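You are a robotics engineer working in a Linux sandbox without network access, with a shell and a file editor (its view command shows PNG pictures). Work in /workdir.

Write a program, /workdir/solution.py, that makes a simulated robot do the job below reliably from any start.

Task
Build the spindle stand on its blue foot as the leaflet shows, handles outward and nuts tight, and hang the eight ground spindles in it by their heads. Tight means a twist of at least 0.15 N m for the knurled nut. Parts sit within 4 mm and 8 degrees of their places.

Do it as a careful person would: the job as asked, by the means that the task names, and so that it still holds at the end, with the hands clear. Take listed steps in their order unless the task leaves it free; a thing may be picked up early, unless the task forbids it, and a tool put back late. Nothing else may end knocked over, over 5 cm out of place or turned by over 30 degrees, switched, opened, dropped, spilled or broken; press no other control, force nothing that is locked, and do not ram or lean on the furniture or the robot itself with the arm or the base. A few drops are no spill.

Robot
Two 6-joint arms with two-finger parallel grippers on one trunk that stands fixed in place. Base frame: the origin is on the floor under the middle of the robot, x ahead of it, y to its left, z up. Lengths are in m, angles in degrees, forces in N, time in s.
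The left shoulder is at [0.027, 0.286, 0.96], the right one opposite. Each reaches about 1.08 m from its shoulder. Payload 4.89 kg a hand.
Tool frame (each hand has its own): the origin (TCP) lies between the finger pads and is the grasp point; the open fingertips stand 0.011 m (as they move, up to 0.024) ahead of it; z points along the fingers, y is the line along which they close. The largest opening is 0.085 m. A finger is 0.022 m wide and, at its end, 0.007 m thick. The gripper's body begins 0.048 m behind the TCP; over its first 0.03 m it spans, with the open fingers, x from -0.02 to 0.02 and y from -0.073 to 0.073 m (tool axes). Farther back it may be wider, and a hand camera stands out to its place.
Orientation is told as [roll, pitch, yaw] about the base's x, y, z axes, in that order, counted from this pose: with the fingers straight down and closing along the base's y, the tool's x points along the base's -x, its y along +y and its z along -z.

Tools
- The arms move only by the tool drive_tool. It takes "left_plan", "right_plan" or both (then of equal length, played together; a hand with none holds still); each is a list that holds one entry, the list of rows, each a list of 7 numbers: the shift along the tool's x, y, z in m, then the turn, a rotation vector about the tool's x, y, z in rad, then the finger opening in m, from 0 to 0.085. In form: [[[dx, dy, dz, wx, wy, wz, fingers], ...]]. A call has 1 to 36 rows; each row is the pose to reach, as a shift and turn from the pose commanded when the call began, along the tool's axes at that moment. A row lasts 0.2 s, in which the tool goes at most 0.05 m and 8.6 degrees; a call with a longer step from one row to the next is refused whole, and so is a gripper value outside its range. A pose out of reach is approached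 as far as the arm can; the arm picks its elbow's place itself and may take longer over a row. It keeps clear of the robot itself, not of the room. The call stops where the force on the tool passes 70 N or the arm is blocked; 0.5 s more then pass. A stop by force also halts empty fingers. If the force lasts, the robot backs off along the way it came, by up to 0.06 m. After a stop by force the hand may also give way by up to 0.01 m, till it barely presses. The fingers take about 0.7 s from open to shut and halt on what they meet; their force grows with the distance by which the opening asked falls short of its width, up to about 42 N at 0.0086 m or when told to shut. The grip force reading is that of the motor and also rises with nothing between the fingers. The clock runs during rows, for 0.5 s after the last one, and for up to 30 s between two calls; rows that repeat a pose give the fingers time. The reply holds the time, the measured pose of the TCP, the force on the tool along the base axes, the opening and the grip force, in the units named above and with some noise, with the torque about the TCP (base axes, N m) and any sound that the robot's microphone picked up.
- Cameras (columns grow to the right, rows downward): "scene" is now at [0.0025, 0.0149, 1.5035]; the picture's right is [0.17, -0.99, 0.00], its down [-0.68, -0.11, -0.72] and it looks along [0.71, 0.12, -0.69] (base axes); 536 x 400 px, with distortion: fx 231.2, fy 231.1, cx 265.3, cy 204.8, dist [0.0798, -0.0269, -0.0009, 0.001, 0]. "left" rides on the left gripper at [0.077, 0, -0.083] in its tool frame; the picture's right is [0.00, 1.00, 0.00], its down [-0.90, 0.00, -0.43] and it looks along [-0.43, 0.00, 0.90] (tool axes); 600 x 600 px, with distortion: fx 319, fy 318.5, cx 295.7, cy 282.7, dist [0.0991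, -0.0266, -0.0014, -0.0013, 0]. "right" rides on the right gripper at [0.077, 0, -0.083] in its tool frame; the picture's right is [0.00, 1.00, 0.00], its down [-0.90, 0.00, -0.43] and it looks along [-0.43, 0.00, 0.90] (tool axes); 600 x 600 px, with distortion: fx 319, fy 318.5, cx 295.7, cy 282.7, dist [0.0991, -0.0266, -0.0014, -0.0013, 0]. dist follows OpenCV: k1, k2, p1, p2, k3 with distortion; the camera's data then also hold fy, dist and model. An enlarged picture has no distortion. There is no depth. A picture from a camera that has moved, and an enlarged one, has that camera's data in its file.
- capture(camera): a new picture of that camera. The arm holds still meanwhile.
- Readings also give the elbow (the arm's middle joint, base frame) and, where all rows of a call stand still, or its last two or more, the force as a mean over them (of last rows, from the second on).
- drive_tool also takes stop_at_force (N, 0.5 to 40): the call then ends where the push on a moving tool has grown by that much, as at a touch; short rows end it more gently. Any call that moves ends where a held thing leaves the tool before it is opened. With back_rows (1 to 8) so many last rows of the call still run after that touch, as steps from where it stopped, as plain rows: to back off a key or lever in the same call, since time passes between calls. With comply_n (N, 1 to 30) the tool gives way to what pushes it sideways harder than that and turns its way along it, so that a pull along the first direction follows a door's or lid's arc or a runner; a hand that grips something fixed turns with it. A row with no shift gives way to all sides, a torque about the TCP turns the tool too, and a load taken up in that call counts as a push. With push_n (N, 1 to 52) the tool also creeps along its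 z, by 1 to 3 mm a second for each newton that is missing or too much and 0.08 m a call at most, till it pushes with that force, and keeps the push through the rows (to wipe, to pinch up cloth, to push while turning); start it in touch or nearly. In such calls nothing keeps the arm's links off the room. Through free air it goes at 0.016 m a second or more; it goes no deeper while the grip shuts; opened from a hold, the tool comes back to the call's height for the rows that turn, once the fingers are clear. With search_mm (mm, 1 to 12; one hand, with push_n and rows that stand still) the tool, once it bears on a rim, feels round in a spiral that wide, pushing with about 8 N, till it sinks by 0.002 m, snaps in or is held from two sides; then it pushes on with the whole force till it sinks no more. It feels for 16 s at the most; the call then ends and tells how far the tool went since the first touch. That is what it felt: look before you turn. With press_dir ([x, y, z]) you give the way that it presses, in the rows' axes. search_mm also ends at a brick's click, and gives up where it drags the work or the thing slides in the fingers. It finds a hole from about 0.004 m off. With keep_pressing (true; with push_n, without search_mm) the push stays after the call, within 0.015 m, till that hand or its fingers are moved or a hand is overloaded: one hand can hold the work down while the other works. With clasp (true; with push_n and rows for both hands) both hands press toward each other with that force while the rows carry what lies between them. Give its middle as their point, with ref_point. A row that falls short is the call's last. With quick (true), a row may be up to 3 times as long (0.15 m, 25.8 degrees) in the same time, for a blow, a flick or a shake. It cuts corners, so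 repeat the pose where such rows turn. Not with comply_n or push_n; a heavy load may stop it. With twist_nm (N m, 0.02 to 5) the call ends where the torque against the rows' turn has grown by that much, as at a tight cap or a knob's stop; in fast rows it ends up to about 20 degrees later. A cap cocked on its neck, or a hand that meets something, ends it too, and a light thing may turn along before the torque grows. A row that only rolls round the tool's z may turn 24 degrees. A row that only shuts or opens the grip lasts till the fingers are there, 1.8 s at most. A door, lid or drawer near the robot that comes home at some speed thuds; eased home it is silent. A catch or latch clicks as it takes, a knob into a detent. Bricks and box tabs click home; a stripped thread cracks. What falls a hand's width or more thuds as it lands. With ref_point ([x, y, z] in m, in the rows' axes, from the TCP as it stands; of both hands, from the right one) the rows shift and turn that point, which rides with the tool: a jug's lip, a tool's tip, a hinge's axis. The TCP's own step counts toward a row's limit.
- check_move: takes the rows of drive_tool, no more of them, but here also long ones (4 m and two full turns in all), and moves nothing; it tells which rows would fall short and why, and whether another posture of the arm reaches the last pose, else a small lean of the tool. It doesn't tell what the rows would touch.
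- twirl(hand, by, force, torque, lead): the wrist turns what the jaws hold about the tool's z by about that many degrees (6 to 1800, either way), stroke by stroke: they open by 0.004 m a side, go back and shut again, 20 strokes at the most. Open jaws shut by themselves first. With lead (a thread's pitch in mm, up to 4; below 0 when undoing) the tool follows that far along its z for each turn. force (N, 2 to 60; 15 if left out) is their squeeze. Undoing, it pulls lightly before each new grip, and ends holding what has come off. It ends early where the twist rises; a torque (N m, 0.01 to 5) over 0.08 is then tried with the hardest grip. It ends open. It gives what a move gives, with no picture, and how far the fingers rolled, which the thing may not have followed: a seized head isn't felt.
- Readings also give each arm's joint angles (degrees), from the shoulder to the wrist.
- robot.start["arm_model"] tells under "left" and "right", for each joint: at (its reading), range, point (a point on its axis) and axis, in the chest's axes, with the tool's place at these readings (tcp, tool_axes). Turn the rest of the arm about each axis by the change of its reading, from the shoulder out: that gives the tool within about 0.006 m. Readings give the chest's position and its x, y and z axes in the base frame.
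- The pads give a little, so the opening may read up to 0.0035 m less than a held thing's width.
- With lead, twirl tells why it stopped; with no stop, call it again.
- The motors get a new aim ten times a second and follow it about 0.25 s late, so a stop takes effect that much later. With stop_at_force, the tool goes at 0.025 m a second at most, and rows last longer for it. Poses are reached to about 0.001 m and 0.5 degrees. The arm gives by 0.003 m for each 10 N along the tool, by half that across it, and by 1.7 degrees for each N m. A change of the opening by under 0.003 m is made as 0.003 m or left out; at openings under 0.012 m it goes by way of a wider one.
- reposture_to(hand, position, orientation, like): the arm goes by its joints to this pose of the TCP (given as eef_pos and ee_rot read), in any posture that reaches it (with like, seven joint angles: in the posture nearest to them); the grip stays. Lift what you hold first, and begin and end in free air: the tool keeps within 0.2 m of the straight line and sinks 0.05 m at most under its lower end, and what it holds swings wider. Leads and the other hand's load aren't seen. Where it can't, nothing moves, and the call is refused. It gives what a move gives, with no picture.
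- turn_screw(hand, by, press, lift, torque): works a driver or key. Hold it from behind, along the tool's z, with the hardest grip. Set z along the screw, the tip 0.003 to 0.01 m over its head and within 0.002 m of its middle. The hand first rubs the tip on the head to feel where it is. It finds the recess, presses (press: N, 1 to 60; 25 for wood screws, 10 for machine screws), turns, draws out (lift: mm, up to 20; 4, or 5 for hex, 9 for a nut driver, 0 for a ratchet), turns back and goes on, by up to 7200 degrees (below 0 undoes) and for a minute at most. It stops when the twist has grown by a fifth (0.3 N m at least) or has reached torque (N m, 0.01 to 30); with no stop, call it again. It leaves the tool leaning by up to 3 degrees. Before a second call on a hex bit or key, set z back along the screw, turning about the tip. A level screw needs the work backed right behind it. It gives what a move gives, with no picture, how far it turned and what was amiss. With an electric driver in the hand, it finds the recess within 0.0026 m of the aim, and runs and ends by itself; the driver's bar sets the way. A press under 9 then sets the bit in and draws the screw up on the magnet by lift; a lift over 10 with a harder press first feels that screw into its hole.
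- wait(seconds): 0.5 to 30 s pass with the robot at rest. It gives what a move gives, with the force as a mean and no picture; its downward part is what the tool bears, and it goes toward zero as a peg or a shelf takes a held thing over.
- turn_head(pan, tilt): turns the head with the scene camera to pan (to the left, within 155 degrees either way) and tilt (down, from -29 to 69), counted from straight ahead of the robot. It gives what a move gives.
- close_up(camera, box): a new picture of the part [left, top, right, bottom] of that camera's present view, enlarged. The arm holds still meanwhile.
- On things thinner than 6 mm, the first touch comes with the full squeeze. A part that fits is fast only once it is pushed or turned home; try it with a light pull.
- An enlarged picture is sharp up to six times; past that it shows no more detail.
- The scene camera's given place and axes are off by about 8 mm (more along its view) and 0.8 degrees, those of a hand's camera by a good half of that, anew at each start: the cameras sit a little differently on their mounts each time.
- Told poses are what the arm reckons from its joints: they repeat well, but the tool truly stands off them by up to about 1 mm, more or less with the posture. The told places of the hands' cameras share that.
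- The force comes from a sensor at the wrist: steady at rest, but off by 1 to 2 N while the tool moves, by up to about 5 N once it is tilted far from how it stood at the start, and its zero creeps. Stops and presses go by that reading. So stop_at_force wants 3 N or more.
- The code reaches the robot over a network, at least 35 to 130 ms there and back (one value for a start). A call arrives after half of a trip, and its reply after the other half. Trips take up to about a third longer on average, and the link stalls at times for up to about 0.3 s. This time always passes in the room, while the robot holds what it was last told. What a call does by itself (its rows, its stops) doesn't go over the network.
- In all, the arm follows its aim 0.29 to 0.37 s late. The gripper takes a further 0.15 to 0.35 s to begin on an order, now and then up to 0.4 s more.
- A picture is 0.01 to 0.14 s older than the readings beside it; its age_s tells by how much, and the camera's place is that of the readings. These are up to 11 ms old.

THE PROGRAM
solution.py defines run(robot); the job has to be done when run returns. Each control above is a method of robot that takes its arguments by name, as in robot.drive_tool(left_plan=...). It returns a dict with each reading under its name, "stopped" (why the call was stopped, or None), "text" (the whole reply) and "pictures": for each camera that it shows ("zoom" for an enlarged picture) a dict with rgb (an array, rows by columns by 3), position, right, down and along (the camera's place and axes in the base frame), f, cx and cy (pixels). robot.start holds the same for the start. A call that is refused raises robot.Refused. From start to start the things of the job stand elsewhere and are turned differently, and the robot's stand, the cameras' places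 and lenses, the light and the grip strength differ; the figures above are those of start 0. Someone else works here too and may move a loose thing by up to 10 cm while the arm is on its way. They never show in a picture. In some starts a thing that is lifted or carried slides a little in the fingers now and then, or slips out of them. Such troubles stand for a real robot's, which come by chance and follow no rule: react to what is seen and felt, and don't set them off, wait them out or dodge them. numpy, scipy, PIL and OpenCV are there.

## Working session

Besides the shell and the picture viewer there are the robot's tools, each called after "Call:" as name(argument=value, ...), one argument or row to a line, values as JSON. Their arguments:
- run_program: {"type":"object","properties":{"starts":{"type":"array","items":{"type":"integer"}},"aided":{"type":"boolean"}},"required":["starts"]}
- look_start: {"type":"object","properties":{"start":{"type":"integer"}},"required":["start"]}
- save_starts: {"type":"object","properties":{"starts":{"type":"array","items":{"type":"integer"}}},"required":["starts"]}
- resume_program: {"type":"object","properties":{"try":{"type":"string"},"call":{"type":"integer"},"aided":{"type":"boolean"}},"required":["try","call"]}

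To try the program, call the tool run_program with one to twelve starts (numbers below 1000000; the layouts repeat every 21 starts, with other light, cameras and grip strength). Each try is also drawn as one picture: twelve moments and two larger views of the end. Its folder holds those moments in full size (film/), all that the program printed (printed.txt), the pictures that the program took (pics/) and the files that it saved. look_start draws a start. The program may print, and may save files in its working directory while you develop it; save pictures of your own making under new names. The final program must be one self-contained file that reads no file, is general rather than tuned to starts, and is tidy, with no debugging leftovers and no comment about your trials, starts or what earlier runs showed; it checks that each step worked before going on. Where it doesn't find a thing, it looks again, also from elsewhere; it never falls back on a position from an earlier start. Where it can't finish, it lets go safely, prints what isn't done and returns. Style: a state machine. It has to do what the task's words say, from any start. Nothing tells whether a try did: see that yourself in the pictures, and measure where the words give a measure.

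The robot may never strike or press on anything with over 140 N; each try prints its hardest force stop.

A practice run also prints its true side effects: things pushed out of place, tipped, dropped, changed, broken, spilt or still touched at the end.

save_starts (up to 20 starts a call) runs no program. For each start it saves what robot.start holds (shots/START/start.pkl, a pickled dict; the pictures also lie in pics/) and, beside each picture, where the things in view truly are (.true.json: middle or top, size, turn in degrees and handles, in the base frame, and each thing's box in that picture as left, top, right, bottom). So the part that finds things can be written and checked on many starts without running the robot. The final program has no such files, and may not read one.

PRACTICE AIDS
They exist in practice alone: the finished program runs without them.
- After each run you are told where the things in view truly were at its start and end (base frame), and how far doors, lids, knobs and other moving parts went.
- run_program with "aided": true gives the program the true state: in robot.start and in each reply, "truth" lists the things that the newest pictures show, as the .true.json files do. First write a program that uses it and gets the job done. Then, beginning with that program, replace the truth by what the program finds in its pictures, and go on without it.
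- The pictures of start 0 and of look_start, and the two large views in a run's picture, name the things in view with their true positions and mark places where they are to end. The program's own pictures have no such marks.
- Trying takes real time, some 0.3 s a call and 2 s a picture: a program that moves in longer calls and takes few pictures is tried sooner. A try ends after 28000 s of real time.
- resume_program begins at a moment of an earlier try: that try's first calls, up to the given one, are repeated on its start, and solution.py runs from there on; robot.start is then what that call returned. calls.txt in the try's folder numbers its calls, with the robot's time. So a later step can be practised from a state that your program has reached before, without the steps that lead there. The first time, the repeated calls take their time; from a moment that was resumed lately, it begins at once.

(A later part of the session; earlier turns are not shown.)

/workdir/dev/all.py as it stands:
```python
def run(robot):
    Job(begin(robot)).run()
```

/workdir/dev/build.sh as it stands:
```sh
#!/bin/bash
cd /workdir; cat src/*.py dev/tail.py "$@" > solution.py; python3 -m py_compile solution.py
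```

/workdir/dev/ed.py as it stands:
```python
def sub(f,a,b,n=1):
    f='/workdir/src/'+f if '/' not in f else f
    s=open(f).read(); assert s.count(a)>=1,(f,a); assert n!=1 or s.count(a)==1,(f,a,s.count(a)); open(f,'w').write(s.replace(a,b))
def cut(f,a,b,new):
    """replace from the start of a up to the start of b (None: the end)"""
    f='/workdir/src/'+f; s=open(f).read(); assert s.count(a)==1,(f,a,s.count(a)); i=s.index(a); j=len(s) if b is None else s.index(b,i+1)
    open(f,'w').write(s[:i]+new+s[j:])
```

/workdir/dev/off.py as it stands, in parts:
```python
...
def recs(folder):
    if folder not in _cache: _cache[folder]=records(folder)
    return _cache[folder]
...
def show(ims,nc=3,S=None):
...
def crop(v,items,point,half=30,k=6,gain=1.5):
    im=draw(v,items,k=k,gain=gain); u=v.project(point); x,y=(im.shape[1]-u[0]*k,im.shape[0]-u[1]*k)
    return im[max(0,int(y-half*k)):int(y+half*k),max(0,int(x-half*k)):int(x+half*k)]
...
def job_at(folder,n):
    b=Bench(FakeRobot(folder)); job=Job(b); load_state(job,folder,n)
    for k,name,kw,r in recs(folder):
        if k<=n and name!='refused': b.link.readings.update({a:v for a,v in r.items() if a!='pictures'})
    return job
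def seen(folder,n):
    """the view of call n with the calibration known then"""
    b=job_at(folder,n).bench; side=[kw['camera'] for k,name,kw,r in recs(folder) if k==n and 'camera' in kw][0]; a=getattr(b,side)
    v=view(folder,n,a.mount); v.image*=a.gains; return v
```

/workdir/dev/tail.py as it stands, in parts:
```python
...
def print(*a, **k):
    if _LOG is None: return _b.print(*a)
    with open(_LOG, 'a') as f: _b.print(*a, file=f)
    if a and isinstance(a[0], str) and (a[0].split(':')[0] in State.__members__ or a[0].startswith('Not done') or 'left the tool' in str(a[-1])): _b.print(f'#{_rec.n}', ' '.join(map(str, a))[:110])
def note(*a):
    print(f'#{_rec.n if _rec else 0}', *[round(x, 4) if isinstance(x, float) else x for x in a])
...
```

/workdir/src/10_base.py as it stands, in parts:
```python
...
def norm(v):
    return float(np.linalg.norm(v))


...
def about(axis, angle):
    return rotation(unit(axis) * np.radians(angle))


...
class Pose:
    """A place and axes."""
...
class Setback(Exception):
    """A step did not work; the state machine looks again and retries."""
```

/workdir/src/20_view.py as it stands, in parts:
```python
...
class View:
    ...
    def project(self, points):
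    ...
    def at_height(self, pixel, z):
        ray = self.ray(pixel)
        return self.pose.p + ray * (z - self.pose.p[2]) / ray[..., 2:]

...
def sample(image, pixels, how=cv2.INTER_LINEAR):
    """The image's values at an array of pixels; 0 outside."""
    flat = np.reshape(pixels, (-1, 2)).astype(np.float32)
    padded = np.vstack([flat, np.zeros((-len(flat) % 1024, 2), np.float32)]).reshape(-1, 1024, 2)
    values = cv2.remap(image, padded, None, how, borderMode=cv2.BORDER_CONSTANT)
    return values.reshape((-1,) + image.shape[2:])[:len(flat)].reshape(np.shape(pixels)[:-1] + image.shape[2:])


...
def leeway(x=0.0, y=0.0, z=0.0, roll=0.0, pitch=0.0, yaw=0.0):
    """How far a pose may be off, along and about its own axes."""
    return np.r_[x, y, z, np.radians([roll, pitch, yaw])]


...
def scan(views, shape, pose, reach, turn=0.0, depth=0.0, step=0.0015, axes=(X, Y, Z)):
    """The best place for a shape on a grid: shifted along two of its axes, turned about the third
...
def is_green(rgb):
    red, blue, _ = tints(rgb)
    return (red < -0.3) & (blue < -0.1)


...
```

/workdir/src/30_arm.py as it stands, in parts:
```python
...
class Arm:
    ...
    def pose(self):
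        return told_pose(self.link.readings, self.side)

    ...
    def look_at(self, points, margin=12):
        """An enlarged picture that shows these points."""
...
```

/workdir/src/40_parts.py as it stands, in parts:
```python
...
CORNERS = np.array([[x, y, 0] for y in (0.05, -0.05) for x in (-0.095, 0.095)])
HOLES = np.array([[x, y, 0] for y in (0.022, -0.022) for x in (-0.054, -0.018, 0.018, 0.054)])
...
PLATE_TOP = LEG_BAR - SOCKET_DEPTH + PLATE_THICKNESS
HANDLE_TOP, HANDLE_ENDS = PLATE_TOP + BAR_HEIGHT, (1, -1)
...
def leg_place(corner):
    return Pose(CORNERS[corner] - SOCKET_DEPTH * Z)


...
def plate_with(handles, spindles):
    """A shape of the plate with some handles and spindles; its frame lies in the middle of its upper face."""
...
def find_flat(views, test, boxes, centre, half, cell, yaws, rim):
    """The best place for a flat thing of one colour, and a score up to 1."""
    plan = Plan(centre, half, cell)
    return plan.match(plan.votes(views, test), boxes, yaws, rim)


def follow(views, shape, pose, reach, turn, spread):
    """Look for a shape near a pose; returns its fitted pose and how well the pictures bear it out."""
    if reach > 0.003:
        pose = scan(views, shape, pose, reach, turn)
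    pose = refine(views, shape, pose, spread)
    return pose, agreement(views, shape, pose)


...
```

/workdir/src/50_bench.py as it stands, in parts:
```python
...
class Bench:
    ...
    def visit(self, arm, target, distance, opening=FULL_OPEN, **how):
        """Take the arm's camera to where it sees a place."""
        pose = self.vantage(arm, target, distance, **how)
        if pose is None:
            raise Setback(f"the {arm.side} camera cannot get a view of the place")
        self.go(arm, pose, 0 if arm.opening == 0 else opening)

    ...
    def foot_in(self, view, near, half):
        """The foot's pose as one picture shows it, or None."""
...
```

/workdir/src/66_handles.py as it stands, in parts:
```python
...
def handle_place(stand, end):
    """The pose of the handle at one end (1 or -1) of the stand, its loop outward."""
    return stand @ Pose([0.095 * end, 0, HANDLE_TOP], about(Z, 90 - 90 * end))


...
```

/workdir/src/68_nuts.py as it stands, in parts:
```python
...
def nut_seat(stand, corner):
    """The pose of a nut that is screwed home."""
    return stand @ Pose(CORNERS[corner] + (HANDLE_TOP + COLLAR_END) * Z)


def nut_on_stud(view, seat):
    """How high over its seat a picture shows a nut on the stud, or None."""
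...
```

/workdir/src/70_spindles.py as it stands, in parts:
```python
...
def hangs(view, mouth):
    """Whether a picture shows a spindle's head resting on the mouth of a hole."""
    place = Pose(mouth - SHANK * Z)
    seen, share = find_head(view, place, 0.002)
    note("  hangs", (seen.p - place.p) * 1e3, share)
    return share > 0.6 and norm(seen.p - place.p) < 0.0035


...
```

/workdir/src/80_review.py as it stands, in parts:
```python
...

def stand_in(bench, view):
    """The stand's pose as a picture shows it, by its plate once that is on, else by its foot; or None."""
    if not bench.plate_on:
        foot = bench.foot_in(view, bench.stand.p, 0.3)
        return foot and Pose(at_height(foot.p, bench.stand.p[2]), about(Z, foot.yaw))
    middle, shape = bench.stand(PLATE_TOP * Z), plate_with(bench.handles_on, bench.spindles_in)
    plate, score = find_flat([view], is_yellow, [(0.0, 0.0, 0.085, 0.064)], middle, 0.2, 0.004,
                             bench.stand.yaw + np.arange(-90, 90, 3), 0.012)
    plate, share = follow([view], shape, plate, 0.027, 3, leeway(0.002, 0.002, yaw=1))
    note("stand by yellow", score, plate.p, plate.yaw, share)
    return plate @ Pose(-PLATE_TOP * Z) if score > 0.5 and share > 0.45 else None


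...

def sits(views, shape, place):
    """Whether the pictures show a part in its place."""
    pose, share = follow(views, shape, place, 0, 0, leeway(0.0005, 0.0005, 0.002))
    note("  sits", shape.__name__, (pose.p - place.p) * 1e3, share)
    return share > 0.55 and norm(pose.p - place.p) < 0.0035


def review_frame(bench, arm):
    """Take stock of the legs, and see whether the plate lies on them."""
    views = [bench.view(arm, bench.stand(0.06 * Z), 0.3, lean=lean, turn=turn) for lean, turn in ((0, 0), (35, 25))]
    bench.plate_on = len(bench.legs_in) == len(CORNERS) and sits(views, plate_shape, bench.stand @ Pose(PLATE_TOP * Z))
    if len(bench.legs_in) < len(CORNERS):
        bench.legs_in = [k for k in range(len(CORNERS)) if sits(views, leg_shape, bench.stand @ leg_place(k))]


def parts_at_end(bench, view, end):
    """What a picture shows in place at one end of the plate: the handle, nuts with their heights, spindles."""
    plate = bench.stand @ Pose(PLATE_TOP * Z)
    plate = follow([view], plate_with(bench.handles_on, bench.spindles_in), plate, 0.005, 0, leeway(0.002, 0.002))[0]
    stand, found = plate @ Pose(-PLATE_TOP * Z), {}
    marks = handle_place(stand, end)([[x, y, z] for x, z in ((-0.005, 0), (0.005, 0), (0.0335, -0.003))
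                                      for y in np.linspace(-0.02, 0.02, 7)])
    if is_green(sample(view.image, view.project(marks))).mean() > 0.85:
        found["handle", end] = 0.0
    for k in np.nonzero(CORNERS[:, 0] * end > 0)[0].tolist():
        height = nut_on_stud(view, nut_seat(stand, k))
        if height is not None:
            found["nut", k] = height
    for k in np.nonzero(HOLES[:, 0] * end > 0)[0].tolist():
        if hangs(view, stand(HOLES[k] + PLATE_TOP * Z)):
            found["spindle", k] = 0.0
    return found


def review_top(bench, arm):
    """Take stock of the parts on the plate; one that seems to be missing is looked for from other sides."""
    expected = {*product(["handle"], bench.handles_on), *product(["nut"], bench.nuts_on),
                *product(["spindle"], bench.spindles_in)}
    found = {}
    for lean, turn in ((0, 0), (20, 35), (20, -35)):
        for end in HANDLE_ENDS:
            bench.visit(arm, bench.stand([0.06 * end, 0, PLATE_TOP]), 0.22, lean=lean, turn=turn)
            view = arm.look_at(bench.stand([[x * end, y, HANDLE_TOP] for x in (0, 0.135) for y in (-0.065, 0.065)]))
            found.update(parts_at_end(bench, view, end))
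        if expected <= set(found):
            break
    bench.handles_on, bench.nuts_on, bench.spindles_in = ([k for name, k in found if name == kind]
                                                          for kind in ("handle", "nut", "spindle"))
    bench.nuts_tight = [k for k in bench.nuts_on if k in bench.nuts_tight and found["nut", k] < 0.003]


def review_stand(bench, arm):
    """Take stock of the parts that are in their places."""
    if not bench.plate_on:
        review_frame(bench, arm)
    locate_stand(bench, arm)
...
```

```bash
cd /workdir; cat > /tmp/a.py <<'E'
exec(open('dev/off.py').read())
f='023_start5'
job=job_at(f,356); b=job.bench
print(b.stand.p,b.stand.yaw,b.handles_on,b.nuts_on)
v=seen(f,360)
middle, shape = b.stand(PLATE_TOP * Z), plate_with(b.handles_on, b.spindles_in)
plate, score = find_flat([v], is_yellow, [(0.0, 0.0, 0.085, 0.064)], middle, 0.2, 0.004, b.stand.yaw + np.arange(-90, 90, 3), 0.012)
print(plate.p,plate.yaw,score)
p2=scan([v],shape,plate,0.027,3); print(p2.p,p2.yaw)
p3,sh=follow([v],shape,p2,0,0,leeway(0.002,0.002,yaw=1)); print(p3.p,p3.yaw,sh)
p4,sh=follow([v],shape,b.stand@Pose(PLATE_TOP*Z),0,0,leeway(0.002,0.002,yaw=1)); print(p4.p,p4.yaw,sh)
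show([crop(v,[(shape,p3)],middle,110,3),crop(v,[(shape,p4)],middle,110,3)],2)
E
python3 /tmp/a.py
```

```text
[0.7386 0.225  0.7726] -90.4434793914346 [1, -1] [0, 1]
[0.7386 0.225  0.8786] -90.44347939134414 0.9093682169914246
[0.7371 0.225  0.8786] -90.44347939134414
[0.738  0.2244 0.8786] -90.51306055853712 0.8541666666666666
[0.7381 0.2245 0.8786] -90.51300563332119 0.8541666666666666
```

View /workdir/pics/m.png

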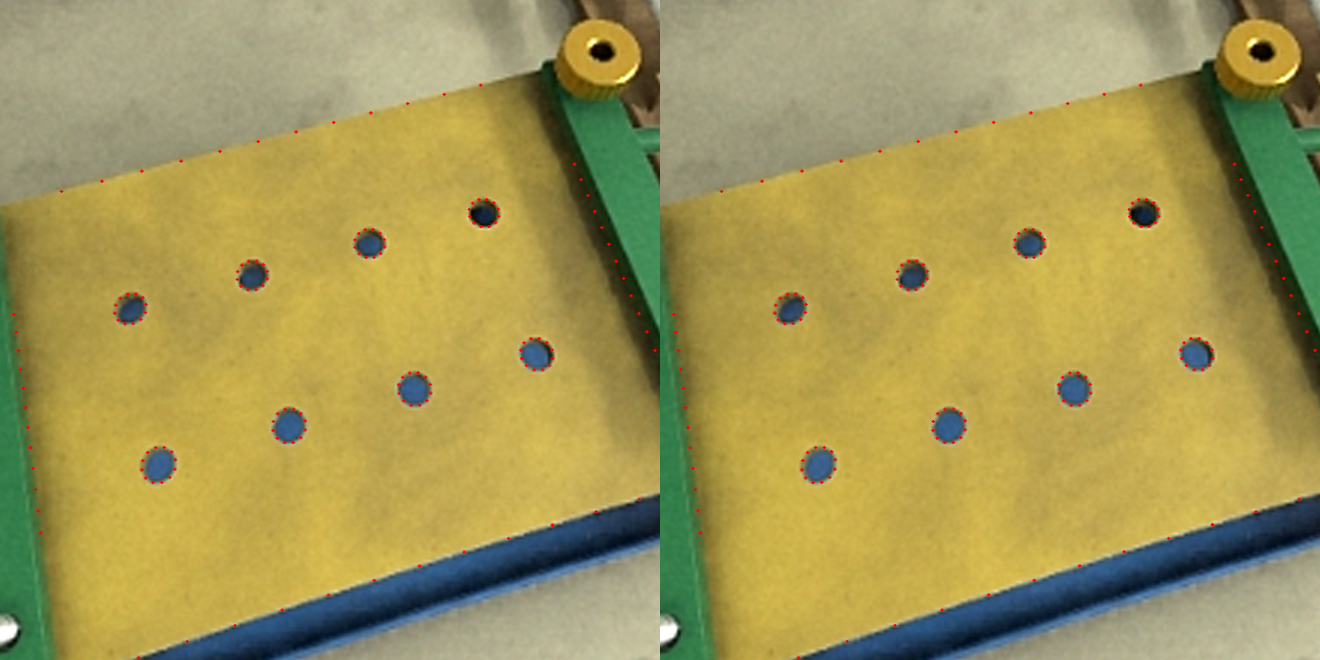

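```bash
cd /workdir; cat > /tmp/a.py <<'E'
exec(open('dev/off.py').read())
f='023_start5'
job=job_at(f,356); b=job.bench
v=seen(f,360); s0=b.stand
rng=np.random.default_rng(0)
for i in range(14):
    b.stand=Pose(s0.p+np.r_[rng.uniform(-.05,.05,2),0],about(Z,s0.yaw+rng.uniform(-10,10)))
    t=time.time(); stand_in(b,v)
E
python3 /tmp/a.py
```

```text
#0 stand by yellow 0.8671 [0.7381 0.2244 0.8786] -90.5238 0.8542
#0 stand by yellow 0.9121 [0.738  0.2244 0.8786] -90.5044 0.8542
#0 stand by yellow 0.8865 [0.738  0.2244 0.8786] -90.5297 0.8542
#0 stand by yellow 0.914 [0.7381 0.2244 0.8786] -90.5144 0.8542
#0 stand by yellow 0.8703 [0.7381 0.2244 0.8786] -90.5377 0.8542
#0 stand by yellow 0.8849 [0.7381 0.2244 0.8786] -90.5317 0.8542
#0 stand by yellow 0.9097 [0.7381 0.2244 0.8786] -90.5382 0.8542
#0 stand by yellow 0.8784 [0.7381 0.2244 0.8786] -90.5154 0.8542
#0 stand by yellow 0.8913 [0.7381 0.2244 0.8786] -90.5254 0.8542
#0 stand by yellow 0.9101 [0.738  0.2244 0.8786] -90.5121 0.8542
#0 stand by yellow 0.8855 [0.738  0.2244 0.8786] -90.5342 0.8542
#0 stand by yellow 0.8865 [0.738  0.2244 0.8786] -90.5094 0.8542
#0 stand by yellow 0.909 [0.7381 0.2244 0.8786] -90.5312 0.8542
#0 stand by yellow 0.8884 [0.7381 0.2244 0.8786] -90.5445 0.8542
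```

```bash
cd /workdir; cat > /tmp/a.py <<'E'
exec(open('dev/off.py').read())
for f in ('023_start5','023_start3'):
  for k,name,kw,r in recs(f):
    if name=='capture':
        job=job_at(f,k); b=job.bench
        if not b.plate_on: continue
        v=seen(f,k); mid=b.stand(PLATE_TOP*Z); u=v.project(mid)
        d=norm(v.pose.p-mid)
        if not (100<u[0]<500 and 50<u[1]<450 and d>0.17) : continue
        _b.print(f,k,kw['camera'],job.state.name,round(d,2),u.round(),b.stand.p,end=' ')
        stand_in(b,v)
E
python3 /tmp/a.py
```

```text
023_start5 217 right FETCH_HANDLE 0.29 [292. 203.] [0.7387 0.2242 0.7726] #0 stand by yellow 0.7528 [0.7406 0.2228 0.8786] -90.3814 0.7778
023_start5 243 left FETCH_HANDLE 0.2 [484. 280.] [0.7389 0.2242 0.7726] #0 stand by yellow 0.6484 [0.7387 0.2243 0.8786] -90.3658 0.9358
023_start5 262 left SEAT_HANDLE 0.18 [106. 302.] [0.7389 0.2242 0.7726] #0 stand by yellow 0.5646 [0.7385 0.2237 0.8786] -90.2764 0.9901
023_start5 267 left FIND_NUT 0.19 [122. 284.] [0.7385 0.2237 0.7726] #0 stand by yellow 0.6605 [0.7385 0.2249 0.8786] -90.4216 0.9915
023_start5 360 left RECOVER 0.28 [301. 218.] [0.7386 0.225  0.7726] #0 stand by yellow 0.9094 [0.738  0.2244 0.8786] -90.5131 0.8542
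023_start5 390 left SET_NUT 0.22 [159. 387.] [0.7381 0.2244 0.7726] #0 stand by yellow 0.5184 [0.7383 0.2244 0.8786] -90.6116 0.8913
023_start5 744 left INSPECT 0.28 [302. 219.] [0.7395 0.2252 0.7726] #0 stand by yellow 0.8214 [0.7391 0.2249 0.8786] -90.8515 0.7188
023_start5 750 left RECOVER 0.28 [302. 217.] [0.7391 0.225  0.7726] #0 stand by yellow 0.8368 [0.7392 0.2244 0.8786] -90.8887 0.6574
023_start3 180 right FETCH_HANDLE 0.3 [294. 209.] [0.7117 0.1745 0.7727] #0 stand by yellow 0.7804 [0.711  0.1729 0.8787] -89.6851 0.7569
023_start3 208 left FETCH_HANDLE 0.19 [106. 279.] [0.712  0.1747 0.7727] #0 stand by yellow 0.5958 [0.7118 0.1748 0.8787] -89.7701 0.9057
023_start3 234 left FIND_NUT 0.19 [104. 272.] [0.7121 0.1741 0.7727] #0 stand by yellow 0.6152 [0.7125 0.1743 0.8787] -89.6876 0.9902
023_start3 327 left SET_NUT 0.22 [154. 395.] [0.712  0.1737 0.7727] #0 stand by yellow 0.4162 [0.7122 0.1739 0.8787] -89.7185 0.7222
023_start3 670 left INSPECT 0.28 [293. 211.] [0.7121 0.1746 0.7727] #0 stand by yellow 0.8096 [0.712  0.1747 0.8787] -89.8348 0.7604
023_start3 676 left RECOVER 0.28 [292. 210.] [0.7121 0.1745 0.7727] #0 stand by yellow 0.8122 [0.7118 0.1745 0.8787] -89.8873 0.5
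023_start3 701 left FETCH_HANDLE 0.23 [293. 241.] [0.712  0.1715 0.7727] #0 stand by yellow 0.806 [0.7119 0.1739 0.8787] -89.763 0.375
023_start3 704 left FETCH_HANDLE 0.33 [292. 285.] [0.712  0.1715 0.7727] #0 stand by yellow 0.6901 [0.7107 0.1745 0.8787] -89.5171 0.3833
023_start3 707 left RECOVER 0.33 [293. 286.] [0.712  0.1715 0.7727] #0 stand by yellow 0.7078 [0.7125 0.1753 0.8787] -89.2219 0.5417
023_start3 710 left RECOVER 0.28 [292. 211.] [0.712  0.1715 0.7727] #0 stand by yellow 0.8098 [0.7117 0.1744 0.8787] -89.951 0.5583
```

```bash
cd /workdir; grep -h -E "nut on stud|twirled" runs/0{18,19,20}*/printed.txt runs/0{18,19,20}*/log.txt 2>/dev/null | head -40; cat > /tmp/e.py <<'E'
exec(open('/workdir/dev/ed.py').read())
cut('80_review.py','def stand_in(','def sits(','''def stand_by_plate(bench, view):
    """The stand's pose if a picture shows the plate lying on its legs, else None."""
    middle, shape = bench.stand(PLATE_TOP * Z), plate_with(bench.handles_on, bench.spindles_in)
    plate, score = find_flat([view], is_yellow, [(0.0, 0.0, 0.085, 0.064)], middle, 0.2, 0.004,
                             bench.stand.yaw + np.arange(-90, 90, 3), 0.012)
    plate, share = follow([view], shape, plate, 0.027, 3, leeway(0.002, 0.002, yaw=1))
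    note("stand by yellow", score, plate.p, plate.yaw, share)
    return plate @ Pose(-PLATE_TOP * Z) if score > 0.5 and share > 0.42 else None


def locate_stand(bench, arm):
    """Find the stand again, wherever it has got to, and see whether the plate lies on it."""
    for view in bench.views(arm, bench.stand(0.06 * Z), 0.33):
        stand = stand_by_plate(bench, view) if len(bench.legs_in) == len(CORNERS) else None
        if stand is not None:
            bench.stand, bench.plate_on = stand, True
            return
        foot = None if bench.plate_on else bench.foot_in(view, bench.stand.p, 0.3)
        if foot is not None:
            bench.stand = Pose(at_height(foot.p, bench.stand.p[2]), about(Z, foot.yaw))
            return
    raise Setback("the stand was not found")


''')
cut('80_review.py','def review_frame(','def parts_at_end(','''def review_legs(bench, arm):
    """Take stock of the legs that stand in their sockets."""
    views = [bench.view(arm, bench.stand(0.06 * Z), 0.3, lean=lean, turn=turn) for lean, turn in ((20, -25), (35, 25))]
    bench.legs_in = [k for k in range(len(CORNERS)) if sits(views, leg_shape, bench.stand @ leg_place(k))]


''')
cut('80_review.py','def parts_at_end(',None,'''def parts_at_end(bench, view, end):
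    """The parts that a picture shows in their places at one end of the plate."""
    plate = bench.stand @ Pose(PLATE_TOP * Z)
    plate = follow([view], plate_with(bench.handles_on, bench.spindles_in), plate, 0.005, 0, leeway(0.002, 0.002))[0]
    stand = plate @ Pose(-PLATE_TOP * Z)
    marks = handle_place(stand, end)([[x, y, z] for x, z in ((-0.005, 0), (0.005, 0), (0.0335, -0.003))
                                      for y in np.linspace(-0.02, 0.02, 7)])
    found = {("handle", end)} if is_green(sample(view.image, view.project(marks))).mean() > 0.85 else set()
    found |= {("nut", k) for k, corner in enumerate(CORNERS)
              if corner[0] * end > 0 and nut_on_stud(view, nut_seat(stand, k)) is not None}
    return found | {("spindle", k) for k, hole in enumerate(HOLES)
                    if hole[0] * end > 0 and hangs(view, stand(hole + PLATE_TOP * Z))}


def review_top(bench, arm):
    """Take stock of the parts on the plate; one that seems to be missing is looked for from other sides."""
    expected = {*product(["handle"], bench.handles_on), *product(["nut"], bench.nuts_on),
                *product(["spindle"], bench.spindles_in)}
    found = set()
    for lean, turn in ((0, 0), (20, 35), (20, -35)):
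        for end in HANDLE_ENDS:
            bench.visit(arm, bench.stand([0.06 * end, 0, PLATE_TOP]), 0.22, lean=lean, turn=turn)
            view = arm.look_at(bench.stand([[x * end, y, HANDLE_TOP] for x in (0, 0.135) for y in (-0.065, 0.065)]))
            found |= parts_at_end(bench, view, end)
        if expected <= found:
            break
    bench.handles_on, bench.nuts_on, bench.spindles_in = (sorted(k for name, k in found if name == kind)
                                                          for kind in ("handle", "nut", "spindle"))
    bench.nuts_tight = [k for k in bench.nuts_on if k in bench.nuts_tight]


def review_stand(bench, arm):
    """Take stock of the parts that are in their places."""
    locate_stand(bench, arm)
    if bench.plate_on:
        review_top(bench, arm)
    elif len(bench.legs_in) < len(CORNERS):
        review_legs(bench, arm)
    note("review", bench.legs_in, bench.plate_on, bench.handles_on, bench.nuts_on, bench.nuts_tight, bench.spindles_in)
''')
E
python3 /tmp/e.py; dev/build.sh dev/all.py; echo ok
```

```text
#218 twirled 2167.0 the twist at the wrist rose to the torque asked for [-0.7426  1.3273 -0.2053]
#248 twirled 2141.0 the twist at the wrist rose to the torque asked for [-0.1496  0.7147  0.1116]
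#284 twirled 2192.0 the twist at the wrist rose to the torque asked for [0.8922 1.748  0.    ]
#332 twirled 2167.0 the twist at the wrist rose to the torque asked for [-2.6873  1.9875 -1.6979]
#246 twirled 2167.0 the twist at the wrist rose to the torque asked for [-0.486   1.0792 -1.6024]
#273 twirled 2167.0 the twist at the wrist rose to the torque asked for [-0.3469  1.7243  0.2941]
#301 twirled 2167.0 the twist at the wrist rose to the torque asked for [ 1.9042  1.7697 -0.3034]
ok
```

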